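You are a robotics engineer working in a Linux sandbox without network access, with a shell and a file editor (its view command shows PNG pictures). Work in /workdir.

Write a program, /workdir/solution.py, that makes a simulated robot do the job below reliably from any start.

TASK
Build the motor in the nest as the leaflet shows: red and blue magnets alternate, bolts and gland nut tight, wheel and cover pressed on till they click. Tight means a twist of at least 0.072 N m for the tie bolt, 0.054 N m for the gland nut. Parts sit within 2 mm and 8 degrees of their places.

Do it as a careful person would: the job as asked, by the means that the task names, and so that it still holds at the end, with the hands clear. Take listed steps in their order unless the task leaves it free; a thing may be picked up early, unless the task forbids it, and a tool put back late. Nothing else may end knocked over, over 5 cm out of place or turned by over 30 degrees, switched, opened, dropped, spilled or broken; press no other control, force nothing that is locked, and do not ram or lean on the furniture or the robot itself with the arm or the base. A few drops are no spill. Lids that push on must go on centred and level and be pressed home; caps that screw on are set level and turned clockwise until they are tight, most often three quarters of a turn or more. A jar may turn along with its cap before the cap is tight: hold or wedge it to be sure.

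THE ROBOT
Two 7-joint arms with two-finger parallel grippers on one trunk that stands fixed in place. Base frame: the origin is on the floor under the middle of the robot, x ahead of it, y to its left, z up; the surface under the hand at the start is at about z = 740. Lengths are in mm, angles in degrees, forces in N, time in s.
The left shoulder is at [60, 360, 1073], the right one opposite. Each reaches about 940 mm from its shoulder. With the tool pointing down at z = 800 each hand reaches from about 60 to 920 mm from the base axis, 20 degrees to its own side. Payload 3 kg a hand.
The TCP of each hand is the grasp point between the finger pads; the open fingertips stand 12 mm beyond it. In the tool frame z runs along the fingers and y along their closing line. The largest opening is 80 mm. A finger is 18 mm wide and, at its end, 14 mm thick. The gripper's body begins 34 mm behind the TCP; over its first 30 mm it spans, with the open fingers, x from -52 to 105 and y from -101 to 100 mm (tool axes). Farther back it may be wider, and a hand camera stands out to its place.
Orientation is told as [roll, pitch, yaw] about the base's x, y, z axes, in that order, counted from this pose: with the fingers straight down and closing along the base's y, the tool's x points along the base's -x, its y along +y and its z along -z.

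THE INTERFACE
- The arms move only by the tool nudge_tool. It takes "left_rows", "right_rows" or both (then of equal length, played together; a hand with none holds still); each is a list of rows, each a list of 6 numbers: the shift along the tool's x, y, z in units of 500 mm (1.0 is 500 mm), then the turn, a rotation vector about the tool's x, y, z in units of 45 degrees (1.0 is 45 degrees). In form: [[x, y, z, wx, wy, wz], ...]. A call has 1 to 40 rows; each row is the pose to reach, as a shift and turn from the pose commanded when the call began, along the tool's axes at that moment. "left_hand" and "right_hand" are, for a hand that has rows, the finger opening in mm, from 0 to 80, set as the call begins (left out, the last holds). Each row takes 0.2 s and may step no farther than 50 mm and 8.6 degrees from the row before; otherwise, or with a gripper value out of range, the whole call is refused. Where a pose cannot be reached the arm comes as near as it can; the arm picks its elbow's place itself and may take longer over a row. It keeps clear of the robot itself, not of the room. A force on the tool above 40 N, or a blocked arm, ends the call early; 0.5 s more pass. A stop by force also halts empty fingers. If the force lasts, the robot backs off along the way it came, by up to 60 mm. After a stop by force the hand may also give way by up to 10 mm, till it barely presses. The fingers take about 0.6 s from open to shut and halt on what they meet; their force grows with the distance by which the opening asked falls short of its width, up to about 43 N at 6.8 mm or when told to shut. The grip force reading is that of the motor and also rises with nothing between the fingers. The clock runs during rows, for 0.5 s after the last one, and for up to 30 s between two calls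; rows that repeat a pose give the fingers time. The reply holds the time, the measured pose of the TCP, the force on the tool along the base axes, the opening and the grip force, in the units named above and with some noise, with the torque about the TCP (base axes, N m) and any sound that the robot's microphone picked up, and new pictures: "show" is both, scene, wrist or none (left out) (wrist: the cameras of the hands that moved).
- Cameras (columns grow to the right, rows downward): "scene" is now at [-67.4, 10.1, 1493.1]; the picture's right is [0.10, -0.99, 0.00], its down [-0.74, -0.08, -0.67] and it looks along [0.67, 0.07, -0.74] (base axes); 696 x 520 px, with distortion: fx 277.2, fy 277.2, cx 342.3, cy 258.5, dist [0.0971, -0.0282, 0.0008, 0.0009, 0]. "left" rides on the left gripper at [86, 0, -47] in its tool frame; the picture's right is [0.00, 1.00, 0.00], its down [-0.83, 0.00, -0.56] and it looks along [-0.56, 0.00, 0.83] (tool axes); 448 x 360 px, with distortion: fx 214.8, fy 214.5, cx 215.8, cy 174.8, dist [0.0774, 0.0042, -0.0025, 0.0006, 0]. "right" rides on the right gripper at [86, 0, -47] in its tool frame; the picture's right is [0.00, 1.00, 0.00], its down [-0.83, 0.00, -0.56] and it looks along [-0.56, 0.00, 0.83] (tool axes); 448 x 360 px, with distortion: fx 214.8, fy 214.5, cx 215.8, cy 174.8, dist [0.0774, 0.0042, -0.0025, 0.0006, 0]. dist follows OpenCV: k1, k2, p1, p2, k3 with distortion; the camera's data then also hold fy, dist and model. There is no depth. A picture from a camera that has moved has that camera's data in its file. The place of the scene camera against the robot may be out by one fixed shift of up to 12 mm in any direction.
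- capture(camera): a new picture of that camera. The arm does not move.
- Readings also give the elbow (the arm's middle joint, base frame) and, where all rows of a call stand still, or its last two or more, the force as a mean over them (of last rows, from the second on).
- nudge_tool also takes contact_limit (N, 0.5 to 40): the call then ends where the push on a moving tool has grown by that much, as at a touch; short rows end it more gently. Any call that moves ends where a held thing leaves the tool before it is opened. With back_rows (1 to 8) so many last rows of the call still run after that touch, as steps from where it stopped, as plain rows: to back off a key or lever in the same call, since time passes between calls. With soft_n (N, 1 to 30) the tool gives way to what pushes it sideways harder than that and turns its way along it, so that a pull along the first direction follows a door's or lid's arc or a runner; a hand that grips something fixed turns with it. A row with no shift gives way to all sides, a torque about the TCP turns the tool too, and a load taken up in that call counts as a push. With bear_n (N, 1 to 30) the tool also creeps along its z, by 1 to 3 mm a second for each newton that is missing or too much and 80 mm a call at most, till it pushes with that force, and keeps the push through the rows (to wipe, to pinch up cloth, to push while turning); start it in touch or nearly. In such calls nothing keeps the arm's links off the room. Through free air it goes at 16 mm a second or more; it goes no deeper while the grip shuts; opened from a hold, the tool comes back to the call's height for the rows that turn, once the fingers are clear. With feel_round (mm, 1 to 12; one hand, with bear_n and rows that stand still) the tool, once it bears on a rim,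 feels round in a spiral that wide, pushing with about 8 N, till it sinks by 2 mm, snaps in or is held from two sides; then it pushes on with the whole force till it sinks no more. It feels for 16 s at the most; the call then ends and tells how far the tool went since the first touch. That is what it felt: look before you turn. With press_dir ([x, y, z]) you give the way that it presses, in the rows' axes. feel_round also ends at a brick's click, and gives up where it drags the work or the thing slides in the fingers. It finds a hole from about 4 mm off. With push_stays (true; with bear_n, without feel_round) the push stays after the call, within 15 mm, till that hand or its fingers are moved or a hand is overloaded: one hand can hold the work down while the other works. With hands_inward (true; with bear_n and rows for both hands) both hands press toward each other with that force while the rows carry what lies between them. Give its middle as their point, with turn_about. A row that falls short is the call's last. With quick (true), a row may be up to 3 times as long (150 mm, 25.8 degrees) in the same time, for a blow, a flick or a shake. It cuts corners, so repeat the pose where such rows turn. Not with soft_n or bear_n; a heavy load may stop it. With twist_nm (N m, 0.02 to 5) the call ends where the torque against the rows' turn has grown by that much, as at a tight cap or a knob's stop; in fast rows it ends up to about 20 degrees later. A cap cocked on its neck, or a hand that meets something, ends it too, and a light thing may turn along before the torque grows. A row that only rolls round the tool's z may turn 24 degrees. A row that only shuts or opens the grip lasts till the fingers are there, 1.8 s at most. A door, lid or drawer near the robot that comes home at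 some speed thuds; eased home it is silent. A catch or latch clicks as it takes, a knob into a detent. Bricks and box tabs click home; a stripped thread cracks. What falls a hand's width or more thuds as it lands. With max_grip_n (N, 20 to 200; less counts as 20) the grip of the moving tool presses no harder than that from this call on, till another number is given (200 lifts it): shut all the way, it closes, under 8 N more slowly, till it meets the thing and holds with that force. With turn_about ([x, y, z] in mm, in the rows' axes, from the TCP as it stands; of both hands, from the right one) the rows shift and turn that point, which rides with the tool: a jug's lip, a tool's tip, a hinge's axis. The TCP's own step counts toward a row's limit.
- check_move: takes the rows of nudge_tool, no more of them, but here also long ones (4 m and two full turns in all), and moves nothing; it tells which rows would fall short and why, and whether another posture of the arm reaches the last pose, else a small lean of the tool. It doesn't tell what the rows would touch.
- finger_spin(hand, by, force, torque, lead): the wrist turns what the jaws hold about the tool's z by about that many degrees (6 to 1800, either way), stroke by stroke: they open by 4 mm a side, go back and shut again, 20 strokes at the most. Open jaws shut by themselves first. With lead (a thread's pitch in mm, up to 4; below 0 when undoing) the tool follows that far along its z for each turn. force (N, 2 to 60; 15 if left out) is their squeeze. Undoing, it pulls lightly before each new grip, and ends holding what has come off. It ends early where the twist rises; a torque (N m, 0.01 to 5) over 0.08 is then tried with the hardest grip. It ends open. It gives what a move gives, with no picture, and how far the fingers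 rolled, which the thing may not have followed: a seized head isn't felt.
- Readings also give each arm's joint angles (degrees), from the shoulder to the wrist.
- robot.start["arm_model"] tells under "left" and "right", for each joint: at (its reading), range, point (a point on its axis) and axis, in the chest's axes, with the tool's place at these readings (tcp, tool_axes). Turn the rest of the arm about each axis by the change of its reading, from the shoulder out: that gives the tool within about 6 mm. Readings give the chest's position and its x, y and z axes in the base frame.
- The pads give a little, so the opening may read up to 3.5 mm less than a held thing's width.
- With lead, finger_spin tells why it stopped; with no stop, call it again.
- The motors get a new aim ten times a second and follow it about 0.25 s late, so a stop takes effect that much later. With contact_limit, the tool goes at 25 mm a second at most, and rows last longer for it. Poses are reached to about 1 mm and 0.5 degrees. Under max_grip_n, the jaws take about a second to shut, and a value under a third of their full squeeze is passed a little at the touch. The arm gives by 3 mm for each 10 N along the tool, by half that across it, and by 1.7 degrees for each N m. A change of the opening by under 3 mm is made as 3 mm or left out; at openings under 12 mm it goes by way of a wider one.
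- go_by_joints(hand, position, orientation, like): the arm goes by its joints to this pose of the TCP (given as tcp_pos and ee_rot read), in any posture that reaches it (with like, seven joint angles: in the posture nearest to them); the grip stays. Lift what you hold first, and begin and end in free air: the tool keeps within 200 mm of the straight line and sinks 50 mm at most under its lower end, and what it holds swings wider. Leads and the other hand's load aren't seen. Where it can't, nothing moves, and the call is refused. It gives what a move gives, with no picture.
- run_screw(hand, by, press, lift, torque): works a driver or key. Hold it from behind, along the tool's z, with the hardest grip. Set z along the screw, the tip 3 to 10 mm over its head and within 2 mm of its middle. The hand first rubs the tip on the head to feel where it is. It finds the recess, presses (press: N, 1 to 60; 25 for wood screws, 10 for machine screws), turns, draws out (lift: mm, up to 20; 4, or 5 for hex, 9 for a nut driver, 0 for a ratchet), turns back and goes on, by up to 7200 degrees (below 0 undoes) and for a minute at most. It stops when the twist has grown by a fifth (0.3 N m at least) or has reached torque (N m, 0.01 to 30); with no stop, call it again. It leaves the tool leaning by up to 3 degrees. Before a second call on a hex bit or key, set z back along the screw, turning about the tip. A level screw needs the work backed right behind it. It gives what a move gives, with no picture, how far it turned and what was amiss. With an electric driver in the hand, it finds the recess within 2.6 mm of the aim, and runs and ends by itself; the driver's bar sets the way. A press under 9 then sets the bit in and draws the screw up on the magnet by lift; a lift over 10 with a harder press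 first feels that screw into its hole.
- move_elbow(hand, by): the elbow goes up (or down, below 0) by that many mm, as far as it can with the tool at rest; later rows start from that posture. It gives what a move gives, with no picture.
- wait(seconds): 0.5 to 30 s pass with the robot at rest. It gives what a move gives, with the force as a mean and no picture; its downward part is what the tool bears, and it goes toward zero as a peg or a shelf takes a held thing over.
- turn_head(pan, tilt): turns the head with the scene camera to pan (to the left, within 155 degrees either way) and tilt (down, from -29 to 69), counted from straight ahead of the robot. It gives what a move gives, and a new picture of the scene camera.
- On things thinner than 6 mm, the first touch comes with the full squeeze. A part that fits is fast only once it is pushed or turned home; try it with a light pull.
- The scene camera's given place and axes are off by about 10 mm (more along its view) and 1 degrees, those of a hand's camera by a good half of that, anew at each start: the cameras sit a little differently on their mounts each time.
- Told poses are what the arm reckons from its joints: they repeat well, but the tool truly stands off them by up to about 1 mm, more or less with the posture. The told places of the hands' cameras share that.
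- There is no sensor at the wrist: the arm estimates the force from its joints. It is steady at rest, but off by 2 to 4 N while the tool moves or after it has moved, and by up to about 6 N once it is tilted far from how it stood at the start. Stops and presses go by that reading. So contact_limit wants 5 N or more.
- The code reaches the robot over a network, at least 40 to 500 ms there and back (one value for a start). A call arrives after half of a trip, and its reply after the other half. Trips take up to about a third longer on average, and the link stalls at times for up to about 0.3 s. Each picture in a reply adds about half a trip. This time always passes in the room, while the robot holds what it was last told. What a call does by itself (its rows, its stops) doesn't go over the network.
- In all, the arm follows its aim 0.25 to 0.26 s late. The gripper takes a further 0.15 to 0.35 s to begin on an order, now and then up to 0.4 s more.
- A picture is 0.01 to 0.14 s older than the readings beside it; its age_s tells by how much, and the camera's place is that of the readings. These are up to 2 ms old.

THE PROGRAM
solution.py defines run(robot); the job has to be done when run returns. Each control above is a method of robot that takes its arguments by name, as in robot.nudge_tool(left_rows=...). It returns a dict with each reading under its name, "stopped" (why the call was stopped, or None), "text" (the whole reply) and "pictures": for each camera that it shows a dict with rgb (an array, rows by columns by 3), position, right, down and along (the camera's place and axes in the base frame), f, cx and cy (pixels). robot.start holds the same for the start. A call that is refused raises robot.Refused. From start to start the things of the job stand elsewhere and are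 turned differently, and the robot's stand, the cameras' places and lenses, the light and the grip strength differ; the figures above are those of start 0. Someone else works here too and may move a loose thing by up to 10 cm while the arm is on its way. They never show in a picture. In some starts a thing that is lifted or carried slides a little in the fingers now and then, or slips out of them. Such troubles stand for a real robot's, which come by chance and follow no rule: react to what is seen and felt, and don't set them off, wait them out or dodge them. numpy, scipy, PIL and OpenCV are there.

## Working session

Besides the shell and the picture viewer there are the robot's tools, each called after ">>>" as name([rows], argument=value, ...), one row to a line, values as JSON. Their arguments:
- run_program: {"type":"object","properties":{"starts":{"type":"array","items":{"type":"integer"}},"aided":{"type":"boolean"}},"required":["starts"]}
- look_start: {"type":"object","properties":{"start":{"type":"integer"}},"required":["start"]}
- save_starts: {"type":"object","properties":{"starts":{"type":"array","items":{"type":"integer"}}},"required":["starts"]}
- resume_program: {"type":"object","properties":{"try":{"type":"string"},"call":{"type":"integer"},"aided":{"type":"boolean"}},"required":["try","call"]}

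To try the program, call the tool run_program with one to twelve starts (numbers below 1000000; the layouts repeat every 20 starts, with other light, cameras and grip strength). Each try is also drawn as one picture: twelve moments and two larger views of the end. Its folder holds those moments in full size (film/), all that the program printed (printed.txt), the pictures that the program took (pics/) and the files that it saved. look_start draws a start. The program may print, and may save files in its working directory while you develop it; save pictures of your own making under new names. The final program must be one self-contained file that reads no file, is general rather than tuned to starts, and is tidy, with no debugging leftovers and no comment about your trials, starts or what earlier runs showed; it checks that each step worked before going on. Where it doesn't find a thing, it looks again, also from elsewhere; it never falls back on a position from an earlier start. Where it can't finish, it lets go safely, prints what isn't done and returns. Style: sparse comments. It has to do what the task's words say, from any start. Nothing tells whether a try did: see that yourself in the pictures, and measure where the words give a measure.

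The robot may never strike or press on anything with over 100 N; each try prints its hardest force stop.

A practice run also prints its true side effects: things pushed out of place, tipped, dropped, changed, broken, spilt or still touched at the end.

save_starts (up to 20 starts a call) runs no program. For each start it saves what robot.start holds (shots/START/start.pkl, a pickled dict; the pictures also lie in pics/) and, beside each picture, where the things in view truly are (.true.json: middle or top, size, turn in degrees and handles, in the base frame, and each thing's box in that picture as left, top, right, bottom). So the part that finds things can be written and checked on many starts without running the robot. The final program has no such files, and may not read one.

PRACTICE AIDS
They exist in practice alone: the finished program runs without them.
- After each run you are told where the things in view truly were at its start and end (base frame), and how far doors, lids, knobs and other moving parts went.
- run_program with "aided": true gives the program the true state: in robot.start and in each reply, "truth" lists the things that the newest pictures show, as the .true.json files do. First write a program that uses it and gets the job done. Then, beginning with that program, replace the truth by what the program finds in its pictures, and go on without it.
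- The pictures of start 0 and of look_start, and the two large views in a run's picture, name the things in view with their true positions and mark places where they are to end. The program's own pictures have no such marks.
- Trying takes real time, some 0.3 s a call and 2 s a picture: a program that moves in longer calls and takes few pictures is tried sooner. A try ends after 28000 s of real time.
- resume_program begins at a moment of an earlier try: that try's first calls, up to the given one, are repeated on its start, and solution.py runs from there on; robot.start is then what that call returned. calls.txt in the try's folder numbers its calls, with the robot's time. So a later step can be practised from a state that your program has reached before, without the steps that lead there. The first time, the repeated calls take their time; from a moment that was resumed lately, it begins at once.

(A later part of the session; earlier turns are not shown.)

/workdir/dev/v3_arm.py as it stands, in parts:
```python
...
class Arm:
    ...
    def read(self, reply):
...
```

```bash
cd /workdir; cat dev/v4_job.py dev/v5_skills.py dev/h_dev.py dev/mk.py dev/x1.py dev/x2.py dev/dv.py dev/lg.py; nproc; free -g; ls runs
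```

```text
# ---------------------------------------------------------------- the bench

class Failed(Exception):
    pass


class Part:
    """Heights are in mm. grip: the TCP over the part's underside; entry, drop: the part over its seat where it
    first meets the motor and where it is let go. jaws: the turns at which the jaws may close on it (None: any)."""

    def __init__(self, name, shape, seat, grip, width, entry, drop, jaws=None, period=0, home=None, spare=10.0):
        self.name, self.shape, self.seat, self.period, self.home = name, shape, seat, period, home
        self.grip, self.width, self.jaws, self.spare = grip, width, jaws, spare
        self.entry, self.drop = entry, drop
        self.pose, self.fitted = None, False


def kit():
    square = (0, 90, 180, 270)

    def magnet(name, slot, y):
        seat = pose(*SLOTS[slot], 59, 90 * (slot + 1))
        return Part(name, MAGNET, seat, 32, 12, 30, 10.5, (90, 270), 180, pose(-50, y, 4), 6)

    return [
        Part("flange", FLANGE, pose(z=37), 16.5, 60, 6, 0.5, square, 90, spare=12),
        Part("front bearing", BEARING, pose(z=44), 15, 26, 7, 4.5, home=pose(80, 211, 17)),
        Part("rotor", ROTOR, pose(z=12), 94, 10, 40, 0.5, period=90, spare=26),
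        magnet("blue magnet 1", 0, -188), magnet("blue magnet 2", 2, -224),
        magnet("red magnet 1", 1, -116), magnet("red magnet 2", 3, -152),
        Part("balance ring", RING, pose(z=88.5), 16, 16, 38.5, 1, home=pose(80, 327, 17)),
        Part("stator", STATOR, pose(z=47), 53, 60, 80, 0.5, (0, 45, 135, 180, 225, 315), 360, spare=14),
        Part("rear bearing", BEARING, pose(z=97), 14, 26, 30, 1.5, home=pose(80, 269, 17)),
        Part("washer", WASHER, pose(z=105), 9, 24, 22, 4, home=pose(80, 385, 17)),
        Part("shield", SHIELD, pose(z=97.5), 16, 60, 30, 0, square, 90, spare=12),
        *(Part(f"bolt {i + 1}", BOLT, pose(*c, 47), 75, 9, 63, 6, home=pose(105, -91 - 36 * i, 4), spare=8)
          for i, c in enumerate(BOLT_HOLES)),
        Part("hall board", BOARD, pose(z=114), 9.5, 41, 13, 2, (0, 180), 360, pose(-35, -310, 17)),
        Part("wheel", WHEEL, pose(z=119), 14.5, 24, 8, 0),
        Part("cover", COVER, pose(z=109.3), 20, 53, 20, 0, spare=14),
        Part("gland nut", NUT, pose(z=133), 15, 23.6, 9, 4),
        Part("driver", DRIVER, pose(100, -305, 5), 199, 42, 65, 1, (0, 180), 360, pose(100, -305, 5), 20),
    ]


class Plan:
    def __init__(self, cost, arm, grasp, goal):
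        self.cost, self.arm, self.grasp, self.goal = cost, arm, grasp, goal


class Bench:
    """What is known to stand where, and moves that keep clear of it."""

    def __init__(self, robot):
        self.robot = robot
        self.arms = [Arm(robot, "left"), Arm(robot, "right")]
        self.parts = {p.name: p for p in kit()}
        self.nest = None
        self.nests = {}

    def things(self, without=(), near=None, within=260):
        out = [(shape, self.nest) for shape in FIXTURES]
        out += [(p.shape, p.pose) for p in self.parts.values() if p.pose is not None and p not in without]
        if near is None:
            return out
        return [(shape, T) for shape, T in out
                if shape.slabs[0].outline.outside(apply(inv(T), near[:3, 3])) < within]

    def clearance(self, points, without=()):
        """The least distance from these points to anything that they pass over."""
        least = 100.0
        for shape, T in self.things(without) + [(KEEP_OFF, self.nest)]:
            q = apply(inv(T), points)
            upright = T[2, 2] > 0.9
            for slab in shape.slabs:
                above = q[:, 2] - slab.z1 if upright else np.abs(q[:, 2] - (slab.z0 + slab.z1) / 2) - (slab.z1 - slab.z0) / 2
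                if above.min() < least:
                    least = min(least, np.maximum(slab.outline.outside(q), above).min())
        return float(least)

    def body_points(self, arm, T):
        wrist = arm.wrist(T)
        back = (arm.shoulder - wrist) / np.linalg.norm(arm.shoulder - wrist)
        side = np.cross(back, (0, 0, 1))
        ball = [wrist + back * b + side * s + (0, 0, z + 0.25 * b) for b in (0, 50, 100, 150)
                for s, z in ((-85, -30), (-55, -55), (-25, -65), (0, -65), (25, -65), (55, -55), (85, -30))]
        return np.vstack([apply(T, HAND), ball])

    def room(self, arm, poses, gap, without=()):
        """Clearance of the hand, its fingers and its load over these poses."""
        points = [finger_points(gap)]
        if arm.holding:
            part, grasp = arm.holding
            a = np.arange(0, 6.28, 0.5)
            r = part.shape.slabs[0].outline.reach
            points.append(apply(inv(grasp), np.c_[r * np.cos(a), r * np.sin(a), 0 * a]))
        points = np.vstack(points)
        return self.clearance(np.vstack([np.vstack([self.body_points(arm, T), apply(T, points)]) for T in poses]), without)

    def home(self, arm):
        return tool_at(380, arm.sign * 370, 1090)

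    def travel(self, arm, T, gap=None, **options):
        """Up, across and down to T, as low as is clear."""
        A = arm.target
        width = max(arm.opening, arm.opening if gap is None else gap)
        need = min(22.0, 0.8 * self.room(arm, [A], width), 0.8 * self.room(arm, [T], width))
        best = None
        for extra in (0, 25, 50, 80, 110, 150, 200, 250, 310):
            z = max(A[2, 3], T[2, 3]) + extra
            a, b = (arm.drawn_in(shifted(P, z=z - P[2, 3])) if z > P[2, 3] + 1 else P for P in (A, T))
            clear = self.room(arm, arm.between(a, b, 12.0, 6.0), width)
            if best is None or clear > best[0]:
                best = clear, a, b
            if clear >= need:
                break
        _, a, b = best
        stops = [P for P in (a, b) if P is not A and P is not T]
        stopped = arm.move(*stops, T, step=30.0 if arm.holding else 45.0, gap=gap, **options)
        if stopped:
            print(f"{arm.side} arm on its way: {stopped}")
        return stopped

    def engage(self, arm):
        """Sends the other arm out of the way."""
        for other in self.arms:
            if other is not arm and np.linalg.norm(other.tool[:3, 3] - self.home(other)[:3, 3]) > 30:
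                other.move(other.drawn_in(shifted(other.target, z=max(0, 1060 - other.target[2, 3]))))
                other.swing_to(self.home(other))

    def look(self, arm, T, gap=None):
        if abs(arm.joints[2]) > 20 and not arm.holding and self.room(arm, [arm.target], arm.opening) > 25:
            arm.swing_to(arm.target)
        self.travel(arm, T, gap=gap, rest=3, show=True)
        return arm.view()

    # ---- cameras

    def calibrate(self, arm):
        """Finds how the hand's camera sits, and the nest as this arm sees it, from a round of views."""
        self.engage(arm)
        facing = arm.bearing(self.nest)
        views = []
        for turn, height, ahead, lean in ((0, 230, -60, 0), (0, 150, -15, 0), (95, 150, -15, 0), (-80, 150, -15, 0),
                                          (-80, 165, -15, 22), (-80, 165, -15, -18), (-170, 150, -15, 0),
                                          (-170, 215, 20, 0)):
            centre = shifted(pose(*self.nest[:3, 3], facing + arm.sign * turn), z=40)
            T = centre @ pose(pitch=lean) @ pose(ahead, 0, height - 40) @ DOWN
            views.append(self.look(arm, arm.drawn_in(T)))
        others = [(p.shape, p.pose) for p in self.parts.values() if p.pose is not None and apart(p.pose, self.nest) < 150]
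        marks = np.array([(0, 0, 40), (40, 40, 40), (-40, 40, 40), (0, -40, 40)])
        rough = [scan(view, NEST, self.nest, 30, 2.0, others=others, blur=1.6)[0] for view in views]
        seen = [view.project(apply(shifted(self.nest, x, y), marks)) for view, (_, x, y, _) in zip(views, rough)]
        sigma = np.array([6, 6, 6, 0.8, 0.8, 0.8, 20, 20, 0.7, 3])

        def place(x, view):
            return inv(view.told @ twist(x[:6])) @ self.nest @ pose(*x[6:])

        def misfit(x):
            return np.concatenate([(v.pixels(apply(place(x, v), marks)) - uv).ravel() / 2 for v, uv in zip(views, seen)]
                                  + [x / sigma])

        first = least_squares(misfit, np.zeros(10), loss="cauchy").x
        fit = refine(views, NEST, place, np.zeros(10), sigma / 4, others, (7, 5, 4, 3, 2, 1.5, 1.5), first, 0.15)
        if fit.score < 0.4:
            raise Failed(f"the {arm.side} camera could not be checked against the nest")
        arm.fix, arm.calibrated = twist(fit.x[:6]), True
        self.nests[arm.side] = self.nest @ pose(*fit.x[6:])
        return fit

    # ---- planning

    def plan(self, part, goals, arms=None):
        """The best hand and grasp (tool pose in the part's frame) for taking the part to one of the goals."""
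        best = None
        opening = part.width + part.spare
        for arm in arms or self.arms:
            for lean in (0, 10, -10, 20, -20, 30, -30):
                if best and best.cost < 0.9 * abs(lean):
                    break
                for jaw in part.jaws or range(0, 360, 15):
                    grasp = pose(z=part.grip + 0.1 * abs(lean), yaw=jaw) @ pose(pitch=lean) @ DOWN
                    cost = 0.9 * abs(lean) + self.awkward(arm, part.pose @ grasp, opening, part)
                    if best and cost > best.cost:
                        continue
                    for goal in goals:
                        total = cost + self.awkward(arm, shifted(goal, z=part.drop) @ grasp, opening, part)
                        total += 0.01 * abs(arm.swing(goal @ grasp) - arm.swing(part.pose @ grasp))
                        if total < (best.cost if best else 1e6):
                            best = Plan(total, arm, grasp, goal)
        return best

    def awkward(self, arm, T, opening, part):
        if not (arm.reaches(T) and arm.reaches(shifted(T, z=40), -3)):
            return 1e6
        body = self.clearance(self.body_points(arm, T), [part])
        tips = self.clearance(apply(T, finger_points(opening)), [part, *(p for p in self.parts.values() if p.fitted)])
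        swing = arm.swing(T)
        return (0.4 * max(0, arm.stretch(T) - 690) + 0.004 * arm.stretch(T) + 0.015 * abs(swing) + 0.1 * max(0, swing - 85)
                + 0.1 * max(0, -170 - swing) + 0.5 * max(0, 16 - body) + 8 * max(0, 4 - body) + 8 * max(0, 1 - tips))


# ---------------------------------------------------------------- the job

class Job(Bench):
    def goals(self, part, arm=None):
        nest = self.nests.get(arm.side, self.nest) if arm else self.nest
        return [nest @ part.seat @ pose(yaw=a) for a in range(0, 360, part.period or 15)]

    def settle(self, part, views, T, sigma=(3, 3, 0.4, 4), **options):
        """The part's pose, upright near T, as the views show it."""
        others = self.things([part], T)
        sigma = [*sigma[:3], sigma[3] if part.period else 0.01]
        fit = refine(views, part.shape, lambda x, view: inv(view.camera) @ T @ pose(*x), np.zeros(4), sigma, others,
                     **options)
        return T @ pose(*fit.x), fit

    def overhead(self, arm, part, T):
        """A pose turned like T from which the camera looks steeply down on the part."""
        top = part.pose[2, 3] + part.shape.height
        for height in (55, 80, 110, 150, 200):
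            for ahead in (60, 30, 0):
                P = arm.drawn_in(pose(*part.pose[:2, 3], top + height, yaw_of(T)) @ pose(ahead) @ DOWN)
                if self.room(arm, [P], 80) > 15:
                    return P
        return P

    def take(self, part, goals=None, arms=None):
        plan = self.plan(part, goals or self.goals(part), arms)
        arm = plan.arm
        self.engage(arm)
        views = [self.look(arm, self.overhead(arm, part, part.pose @ plan.grasp), 80)]
        yaws = np.arange(-6, 7, 3) if part.period else [0]
        _, x, y, yaw = scan(views[0], part.shape, part.pose, 6, 1.0, yaws, self.things([part], part.pose))[0]
        part.pose, fit = self.settle(part, views, shifted(part.pose, x, y) @ pose(yaw=yaw))
        plan = self.plan(part, goals or self.goals(part, arm), [arm])
        opening = part.width + part.spare
        hover = shifted(part.pose @ plan.grasp, z=part.shape.height - part.grip + TIP + 10)
        views.append(self.look(arm, hover, min(80, opening + 16)))
        part.pose, fit = self.settle(part, views, part.pose, (1, 1, 0.4, 2), windows=(2.5, 2, 1.5, 1.5))
        T = part.pose @ plan.grasp
        stopped = arm.move(T, gap=opening, contact_limit=10, rest=2)
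        plan.grasp = inv(part.pose) @ arm.tool
        arm.grip(0, rest=4, show=True)
        part.pose = None
        arm.holding = part, plan.grasp
        return arm, plan

    def in_hand(self, arm, view, part, grasp, sigma=(2, 0.7, 2, 1, 3, 1)):
        """The grasp as the picture shows it."""
        def place(x, view):
            return inv(view.camera) @ view.tool @ twist(x) @ inv(grasp)
        fit = refine([view], part.shape, place, np.zeros(6), sigma, slack=0.1)
        return grasp @ inv(twist(fit.x)), fit


# ================= dev harness
import pickle, time, os
from PIL import Image, ImageDraw
np.set_printoptions(precision=2, suppress=True, linewidth=170)
TRUE_NAME = {"flange": "front flange", "rotor": "slotted rotor", "stator": "wound stator", "shield": "rear shield", "wheel": "encoder wheel", "cover": "encoder cover", "gland nut": "gland nut"}
class Spy:
    def __init__(s, robot, n0=0):
        s._r = robot; s.start = robot.start; s.n = n0; s.truth = {}; s.latest = []; s.note(robot.start); s.Refused = robot.Refused; s.views = []
    def note(s, o):
        if o.get('truth'):
            s.latest = o['truth']
            for t in o['truth']: s.truth[t['name']] = t
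    def __getattr__(s, name):
        f = getattr(s._r, name)
        def g(**k):
            s.n += 1; o = f(**k); s.note(o)
            known = ("stops so far", "hardest press", 'left_', 'right_', 't:', 'chest', 'head', 'left joints', 'right joints', 'truth')
            extra = [l for l in o['text'].split('\n') if not l.startswith(known)]
            if extra and name not in ('capture',): print(f'   [{s.n} {name}]', ' | '.join(extra).replace("; the commanded pose now lies on the row's line, as far along as the tool got",'').replace('the force on the tool changed by as much as was asked','touch')[:400])
            return o
        return g
def fmt(T): return f"({T[0,3]:.2f},{T[1,3]:.2f},{T[2,3]:.2f} yaw {yaw_of(T):.1f} tilt {min(tilt_of(T),180-tilt_of(T)):.1f})"
def snapshot(job, tag):
    d = dict(parts={k: (p.pose, p.fitted) for k, p in job.parts.items()}, nest=job.nest, nests=job.nests,
             arms=[{k: (v if k != 'holding' or v is None else (v[0].name, v[1])) for k, v in a.__dict__.items() if k not in ('robot', 'reply')} for a in job.arms])
    pickle.dump(d, open(f'state_{job.robot.n}.pkl', 'wb')); print(f'## state {job.robot.n} {tag}')
def restore(job, d):
    for k, (T, f) in d['parts'].items():
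        if k in job.parts: job.parts[k].pose, job.parts[k].fitted = T, f
    job.nest, job.nests = d['nest'], d['nests']
    for a, s in zip(job.arms, d['arms']):
        a.__dict__.update(s)
        if a.holding: a.holding = job.parts[a.holding[0]], a.holding[1]
        a.reply = {}
def keep(job, view, tag, **k):
    pickle.dump(dict(rgb=view.rgb, f=view.f, c=view.c, dist=view.dist, told=view.told, camera=view.camera, tool=view.tool, gap=view.gap, tag=tag, truth=job.robot.latest, **k), open(f'view_{job.robot.n:04d}.pkl', 'wb'))
def tell_truth(job, *names):
    for t in job.robot.latest:
        if any(t['name'].endswith(' '+n) for n in names) and np.hypot(t['centre'][0]-job.nest[0,3], t['centre'][1]-job.nest[1,3]) < 45:
            print('      truth', t['name'], np.array(t['centre'][:2])-job.nest[:2,3], np.array(t['foot_top_z'])-740, 'yaw', t['yaw'], 'tilt', t['tilt'])
import sys,os,glob,pickle,base64
src=''.join(open(f).read() for f in sorted(glob.glob('v[0-9]_*.py')))
if sys.argv[1]!='final':
    src+=open('h_dev.py').read()
    if len(sys.argv)>3:
        d=glob.glob(f'../runs/{int(sys.argv[2]):03d}_*')[0]
        src+=f"\nimport base64\nN0={sys.argv[3]}\nSTATE=pickle.loads(base64.b64decode({base64.b64encode(open(f'{d}/state_{sys.argv[3]}.pkl','rb').read())!r}))\n"
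    else: src+="\nN0=0\nSTATE=None\n"
    src+=open(sys.argv[1]).read()
open('../solution.py','w').write(src)
compile(src,'s','exec')
START16 = {"flange":(412,68,-48),"stator":(430,-134,210),"shield":(508,291,-47),"rotor":(725,112,91),"wheel":(610,-397,0),"cover":(451,-458,0),"gland nut":(323,-277,0)}
def setup(robot):
    robot=Spy(robot,N0); job=Job(robot)
    if STATE: restore(job,STATE); return job
    job.nest=pose(570,-50,740)
    for k,p in job.parts.items():
        p.pose = job.nest@p.home if p.home is not None else pose(*START16[k][:2],740,START16[k][2])
    for arm in job.arms:
        f=job.calibrate(arm); print(arm.side,f.x,f.score,f.spread,arm.bias)
    snapshot(job,'calibrated')
    return job
def tn(name): return name.split()[-1] if name[-1] not in '1234' else name.split()[-2]
def fetch(job,name):
    part=job.parts[name]; print('==',name); was=part.pose
    for k in range(3):
        arm,plan=job.take(part)
        v=arm.view(); g,f=job.in_hand(arm,v,part,plan.grasp); keep(job,v,name+' gripped',grasp=plan.grasp)
        print('   ',arm.side,'cost',round(plan.cost,1),'grasp',fmt(plan.grasp),'gap',arm.gap,'force',arm.force,'seen',f.x,round(f.score,2))
        arm.move(shifted(arm.target,z=35),step=10)
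        T=plan.goal@plan.grasp
        v=job.look(arm,shifted(T,z=max(part.entry+7,max([45]+[p.pose[2,3]-740+p.shape.height for p in job.parts.values() if p.fitted])+12-part.seat[2,3]))); g,f=job.in_hand(arm,v,part,plan.grasp); keep(job,v,name+' hover',grasp=plan.grasp)
        print('    hover seen',f.x,round(f.score,2),'gap',arm.gap,'force',arm.force)
        if arm.gap>part.width-4: break
        arm.holding=None; at=arm.tool; print('LOST',name,'at',fmt(at),'from',fmt(was))
        for k in range(2):
            v=job.look(arm,arm.drawn_in(tool_at(*at[:2,3],980,arm.bearing(at)-90*k*arm.sign)@pose(-40)),80); keep(job,v,name+' lost')
            print([(t['centre'],t['yaw'],t['tilt']) for t in job.robot.latest if t['name'].endswith(' '+tn(name))])
        snapshot(job,'lost'); raise Failed('lost')
    snapshot(job,name+' hover')
    return arm,part,plan,T
def trial(job,name,limit=8,down=None):
    arm,part,plan,T=fetch(job,name)
    s=arm.move(shifted(T,z=part.drop if down is None else down),contact_limit=limit,rest=2,show=True)
    print('    down',arm.tool[:3,3]-T[:3,3],'force',arm.force); tell_truth(job,tn(name)); keep(job,arm.view(),name+' down',grasp=plan.grasp)
    return finish(job,arm,part,plan,T)
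def finish(job,arm,part,plan,T):
    name=part.name
    arm.grip(part.width+part.spare); arm.holding=None; part.pose=plan.goal; part.fitted=True
    v=job.look(arm,job.overhead(arm,part,T)); keep(job,v,name+' after',goal=plan.goal)
    P,f=job.settle(part,[v],plan.goal,(.4,.4,3,3)); print('    after',f.x,round(f.score,2)); tell_truth(job,tn(name))
    snapshot(job,name+' done')
    return arm,T
def show_to(job,arm,name):
    other=[a for a in job.arms if a is not arm][0]
    back=arm.target
    arm.move(arm.drawn_in(shifted(arm.target,z=1040-arm.target[2,3])),step=30)
    A=pose(400,0,1010,roll=-arm.sign*80)@DOWN; arm.swing_to(A)
    for B in (pose(400,0,1010,roll=arm.sign*80)@DOWN@pose(-50,0,-80),pose(400,0,1010,roll=arm.sign*80)@DOWN@pose(yaw=60*arm.sign)@pose(-10,0,-70)):
        other.swing_to(B); other.grip(80,show=True); keep(job,other.view(),name+' under',held=arm.tool@inv(arm.holding[1]))
    other.swing_to(job.home(other)); arm.swing_to(arm.drawn_in(shifted(back,z=1040-back[2,3])))
    arm.move(back,rest=3)
def trial2(job,name,off=0):
    arm,part,plan,T=fetch(job,name)
    if name in SHOW: show_to(job,arm,name)
    a=np.random.rand()*6.28; T=shifted(T,off*np.cos(a),off*np.sin(a))
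    arm.move(shifted(T,z=part.entry+5),step=12,rest=2)
    for k in range(3):
        s=arm.move(shifted(arm.target,z=T[2,3]+part.drop-arm.target[2,3]),contact_limit=6,rest=2,show=True)
        print('    down',arm.tool[:3,3]-(plan.goal@plan.grasp)[:3,3],'force',arm.force); tell_truth(job,tn(name))
        if arm.tool[2,3]-T[2,3]<part.drop+1.5: break
        t=arm.reply['t']
        arm.play([arm.target],rest=3,bear_n=8,feel_round=4,show=True); arm.aim=arm.told.copy()
        print('    felt',round(arm.reply['t']-t,1),arm.tool[:3,3]-(plan.goal@plan.grasp)[:3,3],'force',arm.force); tell_truth(job,tn(name))
        if arm.tool[2,3]-T[2,3]<part.drop+1.5: break
    return finish(job,arm,part,plan,T)
SHOW=()
def run(robot):
  try:
    job=setup(robot)
    for k in list(job.parts)[:16]: trial2(job,k,1.5 if k in ('rotor','blue magnet 1','red magnet 2','balance ring','bolt 1','bolt 3','front bearing') else 0)
    part=job.parts['driver']
    arm,plan=job.take(part,[job.nest@pose(0,0,117)],[job.arms[1]]); back=arm.target
    arm.move(shifted(arm.target,z=130),step=15,rest=2)
    for c in BOLT_HOLES:
        T=job.nests['right']@pose(*c,117)@pose(z=199)@DOWN
        job.travel(arm,shifted(T,z=25)); arm.move(shifted(T,z=6),step=8,rest=2)
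        o=arm.call('run_screw',hand='right',by=3600,press=10,lift=4); print(fmt(arm.tool),arm.gap)
        arm.move(shifted(T,z=25),step=8,rest=2,show=True); tell_truth(job,'bolt')
    job.travel(arm,shifted(back,z=80),rest=3); arm.move(back,contact_limit=6,rest=2); print('driver back',arm.tool[:3,3]-back[:3,3])
    arm.grip(62); arm.holding=None; part.pose=job.nest@part.home; arm.move(shifted(arm.target,z=60),rest=2,show=True); print([t for t in job.robot.latest if 'driver' in t['name']])
    snapshot(job,'bolts tight')
    trial2(job,'hall board')
  except Failed as e: print(e)
import pickle,os
from PIL import Image, ImageDraw
for f in sorted(f for f in os.listdir(os.path.dirname(os.path.abspath(__file__))) if f[0]=='v' and f[1].isdigit() and f.endswith('.py')):
    exec(open(os.path.join(os.path.dirname(os.path.abspath(__file__)),f)).read())
np.set_printoptions(precision=2,suppress=True,linewidth=170)
def mkview(s,fix=np.eye(4)):
    T=np.eye(4);T[:3,:3]=s['R'];T[:3,3]=s['p']
    return View(s,fix,T,s['gap'])
def overlay(view,items,others=(),scale=4,half=None,lab='',gain=1.2,size=None):
    pts=[visible_edges(view,sh,inv(view.camera)@T,others)[3] for sh,T in items]
    uv=np.vstack(pts+[view.project(items[0][1][None,:3,3])]); c=(uv.min(0)+uv.max(0))/2
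    if half is None: half=int((uv.max(0)-uv.min(0)).max()/2+10)
    if size: scale=size/(2*half)
    u0,v0=np.round(c-half).astype(int)
    im=Image.fromarray(np.clip(view.image*gain,0,255).astype('uint8')).crop((u0,v0,u0+2*half,v0+2*half)).resize((int(2*half*scale),)*2,Image.BICUBIC)
    d=ImageDraw.Draw(im)
    for p,col in zip(pts,[(255,0,255),(0,255,255),(255,255,0),(255,0,0)]*3):
        for u,v in (p-(u0,v0)+.5)*scale: d.rectangle([u-.6,v-.6,u+.6,v+.6],fill=col)
    im=im.rotate(180); ImageDraw.Draw(im).text((3,3),lab,fill=(255,255,0)); return im
def grid(ims,cols,out='/tmp/a.png'):
    w=max(i.size[0] for i in ims);h=max(i.size[1] for i in ims); W=Image.new('RGB',(w*min(cols,len(ims)),h*((len(ims)+cols-1)//cols)))
    for i,m in enumerate(ims): W.paste(m,((i%cols)*w,i//cols*h))
    W.save(out)
def dims(views,shape,T,others=(),window=2):
    """per curve: radial and z offsets"""
    A={}
    for v in views:
        Q=inv(v.camera)@T; P,N,ids,uv,n=visible_edges(v,shape,Q,others)
        r,w=nearest_edges(v,uv,n,window)
        a=((v.pixels(apply(Q,P+.01*N))-uv)*n).sum(1)/.01; b=((v.pixels(apply(Q,P+[0,0,.01]))-uv)*n).sum(1)/.01
        for i in set(ids):
            k=ids==i; A.setdefault(i,[]).append(np.c_[a[k],b[k],r[k],w[k],np.hypot(P[k,0],P[k,1]),P[k,2]])
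    for i in sorted(A):
        M=np.vstack(A[i]); s=np.zeros(2)
        for _ in range(8):
            w=M[:,3]/(1+((M[:,2]-M[:,:2]@s)/.6)**2)**2; s=np.linalg.solve(M[:,:2].T@(M[:,:2]*w[:,None])+np.eye(2)*.5,M[:,:2].T@(w*M[:,2]))
        print(f'   curve {i} r~{M[:,4].mean():.1f} z~{M[:,5].mean():.1f} n={len(M)} dr={s[0]:+.2f} dz={s[1]:+.2f} w={M[:,3].mean():.2f} fit={w.mean():.2f}')
import sys,re
out=[];cur=[]
for l in open(sys.argv[1]):
    if l.startswith('## state'): continue
    if l.startswith('=='): out.append(cur);cur=[]
    cur.append(l.rstrip())
out.append(cur)
for c in out[1:]:
    t='\n'.join(c)
    if re.search(sys.argv[2],t):
        for l in c:
            if re.search(r'sealed bearing \[0. 0.\] \[44',l): continue
            l=re.sub(r'stopped in row \d+ \((left|right) hand\): ','',l).replace('; the commanded pose is now the measured one','').replace('nudge_tool','').replace('tool went since the first touch','went')
            l=re.sub(r' +',' ',l); l=re.sub(r'force \[[^]]*\]','',l)
            print(l[:150])
2
               total        used        free      shared  buff/cache   available
Mem:               3           0           3           0           0           3
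Swap:              0           0           0
002_start3
003_start19
004_start16
005_start16
006_start16
007_start16
008_start16
009_start16
010_start16
011_start16
012_start16
013_start36
013_start56
013_start76
013_start96
014_start36
015_start116
015_start136
015_start36
015_start56
```

View /workdir/start0/pics/000_scene.png

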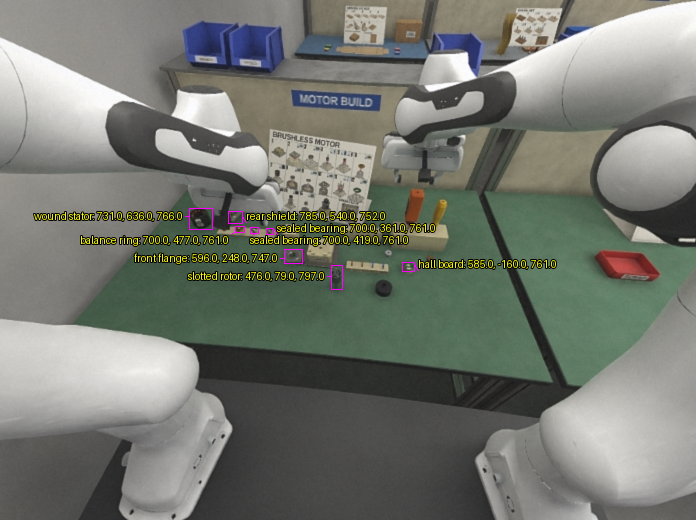

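```bash
cd /workdir; cat > dev/lay.py <<'E'
import pickle,json,glob,numpy as np
N=pickle.load(open('/workdir/dev/nests.pkl','rb'))
L={}
for s in range(20):
    T={}
    for f in glob.glob(f'/workdir/shots/{s}/pics/*.true.json'):
        d=json.load(open(f))
        for t in (d if isinstance(d,list) else d.get('things',d)):
            T[t['name']]=t
    L[s]=T
if __name__=='__main__':
    print(L[0].keys()); print(list(L[0].values())[0])
    for s in range(20):
        out=[]
        for k in ('flange','stator','shield','rotor','cover','wheel','nut'):
            t=[v for n,v in L[s].items() if n.endswith(k)]
            out.append(f"{k[:3]}({t[0]['centre'][0]:.0f},{t[0]['centre'][1]:.0f})" if t else f'{k[:3]}(?)')
        st=pickle.load(open(f'/workdir/shots/{s}/start.pkl','rb'))
        print(s,np.round(N[s][:2]).astype(int),' '.join(out),'| L',np.round(st['left_tcp_pos']).astype(int),'R',np.round(st['right_tcp_pos']).astype(int),st['head pan, tilt'])
E
python3 dev/lay.py
```

```text
dict_keys(['front flange', 'wound stator', 'rear shield', 'slotted rotor', 'sealed bearing', 'balance ring', 'preload washer', 'red magnet', 'blue magnet', 'hall board', 'tie bolt'])
{'name': 'front flange', 'centre': [596.0, 248.0, 747.0], 'size': [60.0, 60.0, 14.0], 'yaw': -81.0, 'tilt': 0, 'foot_top_z': [740.0, 753.0], 'box': [164, 160, 203, 192]}
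0 [620 150] fla(596,248) sta(731,636) shi(785,540) rot(476,79) cov(?) whe(?) nut(?) | L [ 455  305 1029] R [ 651 -127 1054] [6.0, 47.8]
1 [670 100] fla(503,-61) sta(666,546) shi(635,359) rot(659,242) cov(?) whe(?) nut(?) | L [ 508  255 1007] R [ 491 -166 1007] [8.2, 47.0]
2 [720 -50] fla(860,-36) sta(614,393) shi(443,85) rot(755,418) cov(?) whe(?) nut(?) | L [ 520  123 1015] R [ 521 -389 1016] [0.7, 47.1]
3 [620   0] fla(745,54) sta(770,483) shi(493,400) rot(565,24) cov(?) whe(?) nut(?) | L [ 510  130 1099] R [ 487 -308 1002] [4.1, 46.1]
4 [720 -50] fla(514,90) sta(621,-22) shi(905,293) rot(582,313) cov(?) whe(?) nut(?) | L [ 635  202 1026] R [ 490 -267 1068] [-2.5, 45.5]
5 [670   0] fla(793,25) sta(638,310) shi(871,302) rot(691,395) cov(?) whe(?) nut(?) | L [ 529  112 1068] R [ 539 -324 1008] [-5.5, 45.0]
6 [570  50] fla(732,419) sta(521,296) shi(365,402) rot(814,367) cov(?) whe(?) nut(?) | L [ 595  333 1008] R [ 626 -274 1012] [5.5, 50.3]
7 [570   0] fla(728,173) sta(447,-13) shi(718,383) rot(682,14) cov(?) whe(?) nut(?) | L [ 643  199 1011] R [ 507 -275 1014] [-1.2, 48.4]
8 [670  50] fla(571,22) sta(483,374) shi(633,241) rot(847,305) cov(?) whe(?) nut(?) | L [ 542  211 1058] R [ 611 -228 1017] [9.8, 47.8]
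9 [620 100] fla(432,396) sta(493,283) shi(595,463) rot(455,85) cov(?) whe(?) nut(?) | L [ 486  352 1052] R [ 509 -120 1048] [13.5, 47.9]
10 [670 100] fla(641,559) sta(880,458) shi(852,562) rot(830,76) cov(?) whe(?) nut(?) | L [ 519  317 1053] R [ 555 -186 1010] [6.8, 43.5]
11 [670 150] fla(570,337) sta(521,110) shi(447,473) rot(819,342) cov(?) whe(?) nut(?) | L [ 538  349 1064] R [ 554 -120 1055] [11.1, 48.5]
12 [620 100] fla(606,318) sta(489,80) shi(494,512) rot(522,272) cov(?) whe(?) nut(?) | L [ 591  261 1004] R [ 561 -217 1004] [14.9, 48.7]
13 [620 100] fla(522,256) sta(797,451) shi(582,368) rot(477,159) cov(?) whe(?) nut(?) | L [ 502  230 1049] R [ 554 -165  997] [3.5, 48.5]
14 [620   0] fla(508,1) sta(778,342) shi(410,-9) rot(432,333) cov(?) whe(?) nut(?) | L [ 573  166 1029] R [ 499 -273 1043] [4.4, 50.3]
15 [620   0] fla(640,-159) sta(775,341) shi(627,240) rot(623,463) cov(?) whe(?) nut(?) | L [ 608  179 1072] R [ 486 -245 1049] [6.1, 50.9]
16 [570 -50] fla(412,68) sta(430,-134) shi(508,291) rot(725,112) cov(?) whe(?) nut(?) | L [618 197 997] R [ 491 -382 1005] [-7.7, 51.6]
17 [620 150] fla(599,475) sta(578,301) shi(519,179) rot(765,254) cov(?) whe(?) nut(?) | L [ 485  312 1049] R [ 405  -60 1079] [9.3, 47.8]
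18 [570 100] fla(567,583) sta(472,69) shi(748,504) rot(666,193) cov(?) whe(?) nut(?) | L [ 543  366 1010] R [ 582 -150 1018] [14.8, 50.8]
19 [620   0] fla(848,358) sta(444,-18) shi(767,179) rot(726,14) cov(?) whe(?) nut(?) | L [586 193 997] R [ 600 -251 1099] [-2.6, 48.4]
```

```bash
cd /workdir; ls runs/015_start36 | head -30; ls runs/015_start36/pics | head; ls runs/005_start16; python3 - <<'E'
import pickle
s=pickle.load(open('/workdir/shots/0/start.pkl','rb'))
print(s.keys()); print(s['text'][:1500]); print({k:(v if k!='rgb' else v.shape) for k,v in s['pictures']['scene'].items()})
E
```

```text
calls.txt
film
film.png
pics
printed.txt
solution.py
state_100.pkl
state_105.pkl
state_113.pkl
state_117.pkl
state_126.pkl
state_130.pkl
state_138.pkl
state_142.pkl
state_148.pkl
state_152.pkl
state_158.pkl
state_162.pkl
state_170.pkl
state_179.pkl
state_185.pkl
state_192.pkl
state_198.pkl
state_204.pkl
state_210.pkl
state_219.pkl
state_24.pkl
state_244.pkl
state_250.pkl
state_259.pkl
000_left.json
000_left.png
000_right.json
000_right.png
000_scene.json
000_scene.png
003_left.json
003_left.png
005_left.json
005_left.png
calls.txt
film
film.png
pics
printed.txt
shots.pkl
solution.py
dict_keys(['stopped', 'text', 't', 'left_tcp_pos', 'left_ee_rot', 'left_contact_force', 'left_moment', 'left_finger_gap', 'left_grip_force', 'left_joint angles', 'left_elbow', 'right_tcp_pos', 'right_ee_rot', 'right_contact_force', 'right_moment', 'right_finger_gap', 'right_grip_force', 'right_joint angles', 'right_elbow', 'chest position', 'chest axes', 'head pan, tilt', 'pictures', 'arm_model'])
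t: 0.0
left_tcp_pos: [455.1, 305.3, 1028.9]
left_ee_rot: [0.0, -0.1, 0.0]
left_contact_force: [0.0, 0.0, 0.0]
left_moment: [0.0, 0.0, 0.0]
left_finger_gap: 80.0
left_grip_force: 0.0
left_joint angles: [3.8, -23.1, 4.0, 149.3, 2.0, 53.7, 6.3]
left_elbow: [10.8, 358.2, 1396.0]
right_tcp_pos: [651.0, -126.9, 1054.0]
right_ee_rot: [0.0, 0.0, -0.1]
right_contact_force: [0.0, 0.0, 0.0]
right_moment: [0.0, 0.0, 0.0]
right_finger_gap: 80.0
right_grip_force: 0.1
right_joint angles: [16.9, 15.9, 5.2, 100.0, -1.6, 64.1, 22.6]
right_elbow: [216.0, -305.0, 1354.2]
chest position: [-0.1, 0.1, 1072.8]
chest axes: [[1.0, 0.0, 0.0], [0.0, 1.0, 0.0], [0.0, 0.0, 1.0]]
head pan, tilt: [6.0, 47.8]
{'position': array([ -67.4,   10.1, 1493.1]), 'right': array([ 0.1045, -0.9945,  0.    ]), 'down': array([-0.7366, -0.0774, -0.6719]), 'along': array([ 0.6682,  0.0702, -0.7407]), 'f': 277.2, 'cx': 342.3, 'cy': 258.5, 'fy': 277.2, 'dist': array([ 0.0971, -0.0282,  0.0008,  0.0009,  0.    ]), 'model': 'radial', 'age_s': 0.047, 'rgb': (520, 696, 3)}
```

```bash
cd /workdir; python3 - <<'E'
import re,glob,numpy as np
for f in sorted(glob.glob('runs/01[1-5]_*/printed.txt')):
    t=open(f).read()
    out=[]
    for b in t.split('\n== ')[1:]:
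        name=b.split('\n')[0]
        m=re.search(r'seen \[([^]]*)\] ([\d.]+)\n.*?hover seen \[([^]]*)\] ([\d.]+) gap ([\d.]+)',b,re.S)
        if not m: continue
        a=np.array(m[1].split(),float);c=np.array(m[3].split(),float)
        d=c-a
        if float(m[5])<1: out.append(f'{name}:LOST'); continue
        if abs(d[0])>.5 or abs(d[2])>.5 or abs(d[4])>1.5: out.append(f'{name}:dx{d[0]:.1f} dz{d[2]:.1f} dp{d[4]:.1f} s{m[2]}>{m[4]}')
    print(f[5:18],len(t.split('\n== '))-1,'; '.join(out))
E
grep -h -B1 -A3 "left the tool" runs/01[1-5]*/printed.txt | cut -c1-220 | head -50; ls runs/014_start36/*.pkl | wc -l; grep -l "" runs/014_start36/view_*.pkl | head -3
```

```text
011_start16/p 3 bolt 2:dx-0.6 dz0.2 dp-1.0 s0.27>0.62; bolt 3:dx-0.2 dz-0.7 dp-0.8 s0.31>0.72; bolt 4:dx-0.3 dz0.5 dp-1.7 s0.19>0.66
012_start16/p 16 front bearing:dx0.5 dz-0.8 dp1.3 s0.71>0.7; rotor:LOST; blue magnet 1:dx-0.7 dz-1.0 dp-1.9 s0.53>0.72; blue magnet 2:dx0.1 dz-0.0 dp-1.6 s0.54>0.71; red magnet 1:dx0.1 dz1.1 dp-1.8 s0.46>0.68; red magnet 2:dx-0.2 dz-0.0 dp-2.4 s0.52>0.65; balance ring:LOST; rear bearing:dx0.4 dz-0.8 dp1.7 s0.73>0.69; bolt 2:dx0.1 dz-0.6 dp0.1 s0.28>0.3
013_start36/p 16 blue magnet 1:dx-0.8 dz-0.8 dp-1.8 s0.49>0.86; blue magnet 2:dx-0.0 dz0.9 dp-2.2 s0.53>0.5; red magnet 2:dx0.0 dz-0.1 dp-1.8 s0.54>0.71; balance ring:dx-0.6 dz0.6 dp-0.4 s0.68>0.66; bolt 1:dx-0.5 dz0.2 dp-3.2 s0.29>0.76; bolt 2:dx0.1 dz-0.9 dp-0.6 s0.33>0.52; bolt 3:dx0.0 dz0.6 dp-0.8 s0.3>0.77; bolt 4:dx-0.1 dz1.5 dp-0.3 s0.22>0.69
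013_start56/p 16 blue magnet 1:dx-0.8 dz-0.9 dp-0.2 s0.4>0.72; blue magnet 2:dx-0.0 dz1.2 dp-0.7 s0.42>0.73; red magnet 2:dx0.6 dz0.9 dp-1.9 s0.61>0.68; bolt 1:dx-1.2 dz-0.1 dp-4.4 s0.29>0.72; bolt 2:dx0.4 dz0.8 dp-0.2 s0.3>0.26; bolt 3:dx-0.2 dz0.2 dp-1.9 s0.26>0.65; bolt 4:dx-0.7 dz0.5 dp-2.1 s0.41>0.72
013_start76/p 9 blue magnet 1:dx-1.6 dz-0.6 dp-2.8 s0.5>0.63; red magnet 1:dx-0.4 dz-0.7 dp2.6 s0.43>0.42; stator:LOST
013_start96/p 11 front bearing:dx-0.7 dz0.5 dp-0.2 s0.71>0.72; blue magnet 1:dx0.1 dz-0.5 dp-2.6 s0.42>0.6; red magnet 1:dx-1.7 dz1.0 dp-1.9 s0.53>0.6; rear bearing:dx-0.5 dz0.9 dp-2.7 s0.56>0.76; washer:LOST
014_start36/p 0 
015_start116/ 2 front bearing:LOST
015_start136/ 4 front bearing:dx-0.5 dz0.6 dp-0.9 s0.73>0.69; blue magnet 1:LOST
015_start36/p 17 blue magnet 1:dx-0.8 dz-0.8 dp-0.4 s0.28>0.71; blue magnet 2:dx-0.6 dz-1.0 dp-2.6 s0.48>0.74; red magnet 1:dx-0.6 dz0.4 dp0.9 s0.55>0.71; red magnet 2:dx-0.3 dz0.1 dp-1.8 s0.44>0.7; bolt 1:dx-0.7 dz-0.3 dp-0.1 s0.29>0.76; bolt 2:dx0.4 dz0.9 dp0.6 s0.31>0.67; bolt 3:dx0.0 dz0.5 dp-0.5 s0.3>0.7; bolt 4:dx-0.0 dz1.0 dp0.1 s0.27>0.72; hall board:dx0.9 dz-0.5 dp0.3 s0.68>0.57
015_start56/p 17 front bearing:dx-0.5 dz0.6 dp-1.2 s0.74>0.67; blue magnet 2:dx-0.5 dz0.6 dp1.1 s0.41>0.78; red magnet 1:dx-0.6 dz0.2 dp-2.3 s0.58>0.69; red magnet 2:dx0.2 dz1.1 dp-3.1 s0.6>0.7; rear bearing:dx-0.5 dz0.4 dp-0.2 s0.72>0.6; washer:dx1.3 dz0.3 dp-3.7 s0.63>0.95; shield:dx-0.6 dz0.2 dp0.1 s0.64>0.59; bolt 1:dx-0.6 dz0.2 dp-2.3 s0.28>0.72; bolt 2:dx-1.2 dz-0.3 dp-3.2 s0.32>0.68; bolt 3:dx-0.1 dz0.2 dp-1.6 s0.27>0.62; bolt 4:dx-0.5 dz0.4 dp-2.1 s0.34>0.7; hall board:LOST
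    left cost 5.2 grasp (0.21,0.39,94.34 yaw -119.9 tilt 0.1) gap 9.4 force [ 1.6 -2.1  0.4] seen [ 0.32  0.28  0.31  0.11 -0.41  0.02] 0.65
   [47 nudge_tool] stopped in row 4 (left hand): the held thing left the tool; the commanded pose is now the measured one
left arm on its way: stopped in row 4 (left hand): the held thing left the tool; the commanded pose is now the measured one
    hover seen [-0.01 -0.06 -0.04  0.05  0.15  0.03] 0.09 gap 0.0 force [ 0.9 -0.9 -0.5]
LOST [{'name': 'slotted rotor', 'centre': [791.0, 55.0, 757.0], 'size': [33.0, 33.0, 115.0], 'yaw': -161.0, 'tilt': 90, 'foot_top_z': [736.0, 777.0]}]
    left cost 5.2 grasp (0.39,0.35,93.48 yaw -120.2 tilt 0.1) gap 0.0 force [ 0.4 -1.  -0.5] seen [ 0.1   0.1  -0.16 -0.1   0.27 -0.01] 0.07
--
    left cost 6.3 grasp (0.24,0.01,16.76 yaw -14.9 tilt 0.1) gap 14.8 force [ 0.  -2.4  3. ] seen [-0.2   0.48  0.24 -0.16 -1.12  0.  ] 0.53
   [106 nudge_tool] heard: thud | stopped in row 11 (left hand): the held thing left the tool; the commanded pose is now the measured one
left arm on its way: stopped in row 11 (left hand): the held thing left the tool; the commanded pose is now the measured one
    hover seen [ 0.04  0.12  0.03 -0.01  0.12  0.  ] 0.15 gap 0.0 force [ 0.8 -1.4 -1.9]
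LOST [{'name': 'sealed bearing', 'centre': [570.0, -50.0, 788.0], 'size': [26.0, 26.0, 8.0], 'yaw': -120.0, 'tilt': 0, 'foot_top_z': [784.0, 792.0]}, {'name': 'sealed bearing', 'centre': [650.0, 219.0, 761.0], 'size': [2
    left cost 6.3 grasp (0.96,-0.24,16.12 yaw -15.0 tilt 0.1) gap 7.6 force [2.3 0.8 0.2] seen [-0.29  0.14  0.12 -0.05  0.71  0.01] 0.19
--
    right cost 11.6 grasp (0.48,-0.00,52.75 yaw 179.8 tilt 0.2) gap 59.5 force [-1.9 -1.6  1.9] seen [ 0.5  -0.08  0.4  -0.06 -0.21  0.08] 0.59
   [104 nudge_tool] heard: thud | stopped in row 6 (right hand): the held thing left the tool; the commanded pose is now the measured one
right arm on its way: stopped in row 6 (right hand): the held thing left the tool; the commanded pose is now the measured one
    hover seen [-0.42  0.01  0.13 -0.06  0.11 -0.04] 0.14 gap 0.0 force [-1.4 -0.9  0.8]
LOST stator at (430.35,-133.72,950.74 yaw 33.4 tilt 0.4) from (430.00,-134.00,740.00 yaw -150.0 tilt 0.0)
[([376.0, 46.0, 770.0], 107.0, 90)]
--
   [127 nudge_tool] hardest press of base, trunk or arm so far: 59 N
   [128 nudge_tool] heard: thud | hardest press of base, trunk or arm so far: 59 N | stopped in row 9 (left hand): the held thing left the tool; the commanded pose is now the measured one
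left arm on its way: stopped in row 9 (left hand): the held thing left the tool; the commanded pose is now the measured one
    hover seen [ 0.11 -0.05  0.21 -0.   -0.08 -0.  ] 0.45 gap 0.0 force [1.7 0.2 0. ]
LOST washer at (618.64,180.52,883.11 yaw -18.3 tilt 0.3) from (650.00,335.00,757.00 yaw -0.0 tilt 0.0)
   [129 nudge_tool] hardest press of base, trunk or arm so far: 59 N
--
    left cost 4.7 grasp (-0.22,0.79,15.08 yaw -15.3 tilt 0.1) gap 24.2 force [1.8 1.  1.3] seen [-2.05  0.51  1.19 -0.12 -1.05 -0.02] 0.69
   [44 nudge_tool] stopped in row 6 (left hand): the held thing left the tool; the commanded pose is now the measured one
left arm on its way: stopped in row 6 (left hand): the held thing left the tool; the commanded pose is now the measured one
    hover seen [0.17 0.03 0.24 0.01 0.02 0.  ] 0.21 gap 0.0 force [ 1.  -0.7  1.5]
LOST front bearing at (603.04,37.58,817.45 yaw -23.8 tilt 0.2) from (650.00,161.00,757.00 yaw -0.0 tilt 0.0)
[([620.0, 79.0, 788.0], -96.0, 0), ([650.0, 219.0, 761.0], -90.0, 0)]
--
    right cost 10.2 grasp (-0.23,-0.07,32.05 yaw 90.2 tilt 0.2) gap 11.2 force [0.  1.4 1.9] seen [ 0.45 -0.27  0.02  0.23 -1.12 -0.02] 0.47
   [64 nudge_tool] stopped in row 4 (right hand): the held thing left the tool; the commanded pose is now the measured one
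    hover seen [ 0.    0.02  0.   -0.02  0.01  0.  ] 0.03 gap 0.0 force [-0.8  0.4  1.2]
LOST blue magnet 1 at (581.67,-50.60,910.62 yaw 0.7 tilt 0.2) from (520.00,-238.00,744.00 yaw -0.0 tilt 0.0)
[([520.0, -166.0, 759.0], -90.0, 0), ([521.0, -239.0, 759.0], -90.0, 0), ([520.0, -202.0, 759.0], -90.0, 0), ([520.0, -274.0, 759.0], -90.0, 0)]
--
(595.16,-44.65,1054.46 yaw 0.7 tilt 3.9) 42.6
   [228 nudge_tool] stopped in row 7 (right hand): the held thing left the tool; the commanded pose is now the measured one
   [231 run_screw] turned: 0.0 | stopped: shut, and nothing is held
(546.46,-26.35,1061.26 yaw -0.1 tilt 0.3) 0.0
   [234 nudge_tool] stopped in row 4 (right hand): the force on the tool passed its limit at 40 N (the readings are from after the stop); the commanded pose is now the measured one
--
    right cost 4.4 grasp (4.98,1.19,60.33 yaw 0.3 tilt 1.5) gap 9.1 force [-0.1  0.5  2.2] seen [ 0.19  0.32  0.17 -0.66 -0.35  0.01] 0.14
   [250 nudge_tool] heard: thud | stopped in row 17 (right hand): the held thing left the tool; the commanded pose is now the measured one
right arm on its way: stopped in row 17 (right hand): the held thing left the tool; the commanded pose is now the measured one
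6
runs/014_start36/view_0025.pkl
runs/014_start36/view_0028.pkl
runs/014_start36/view_0037.pkl
```

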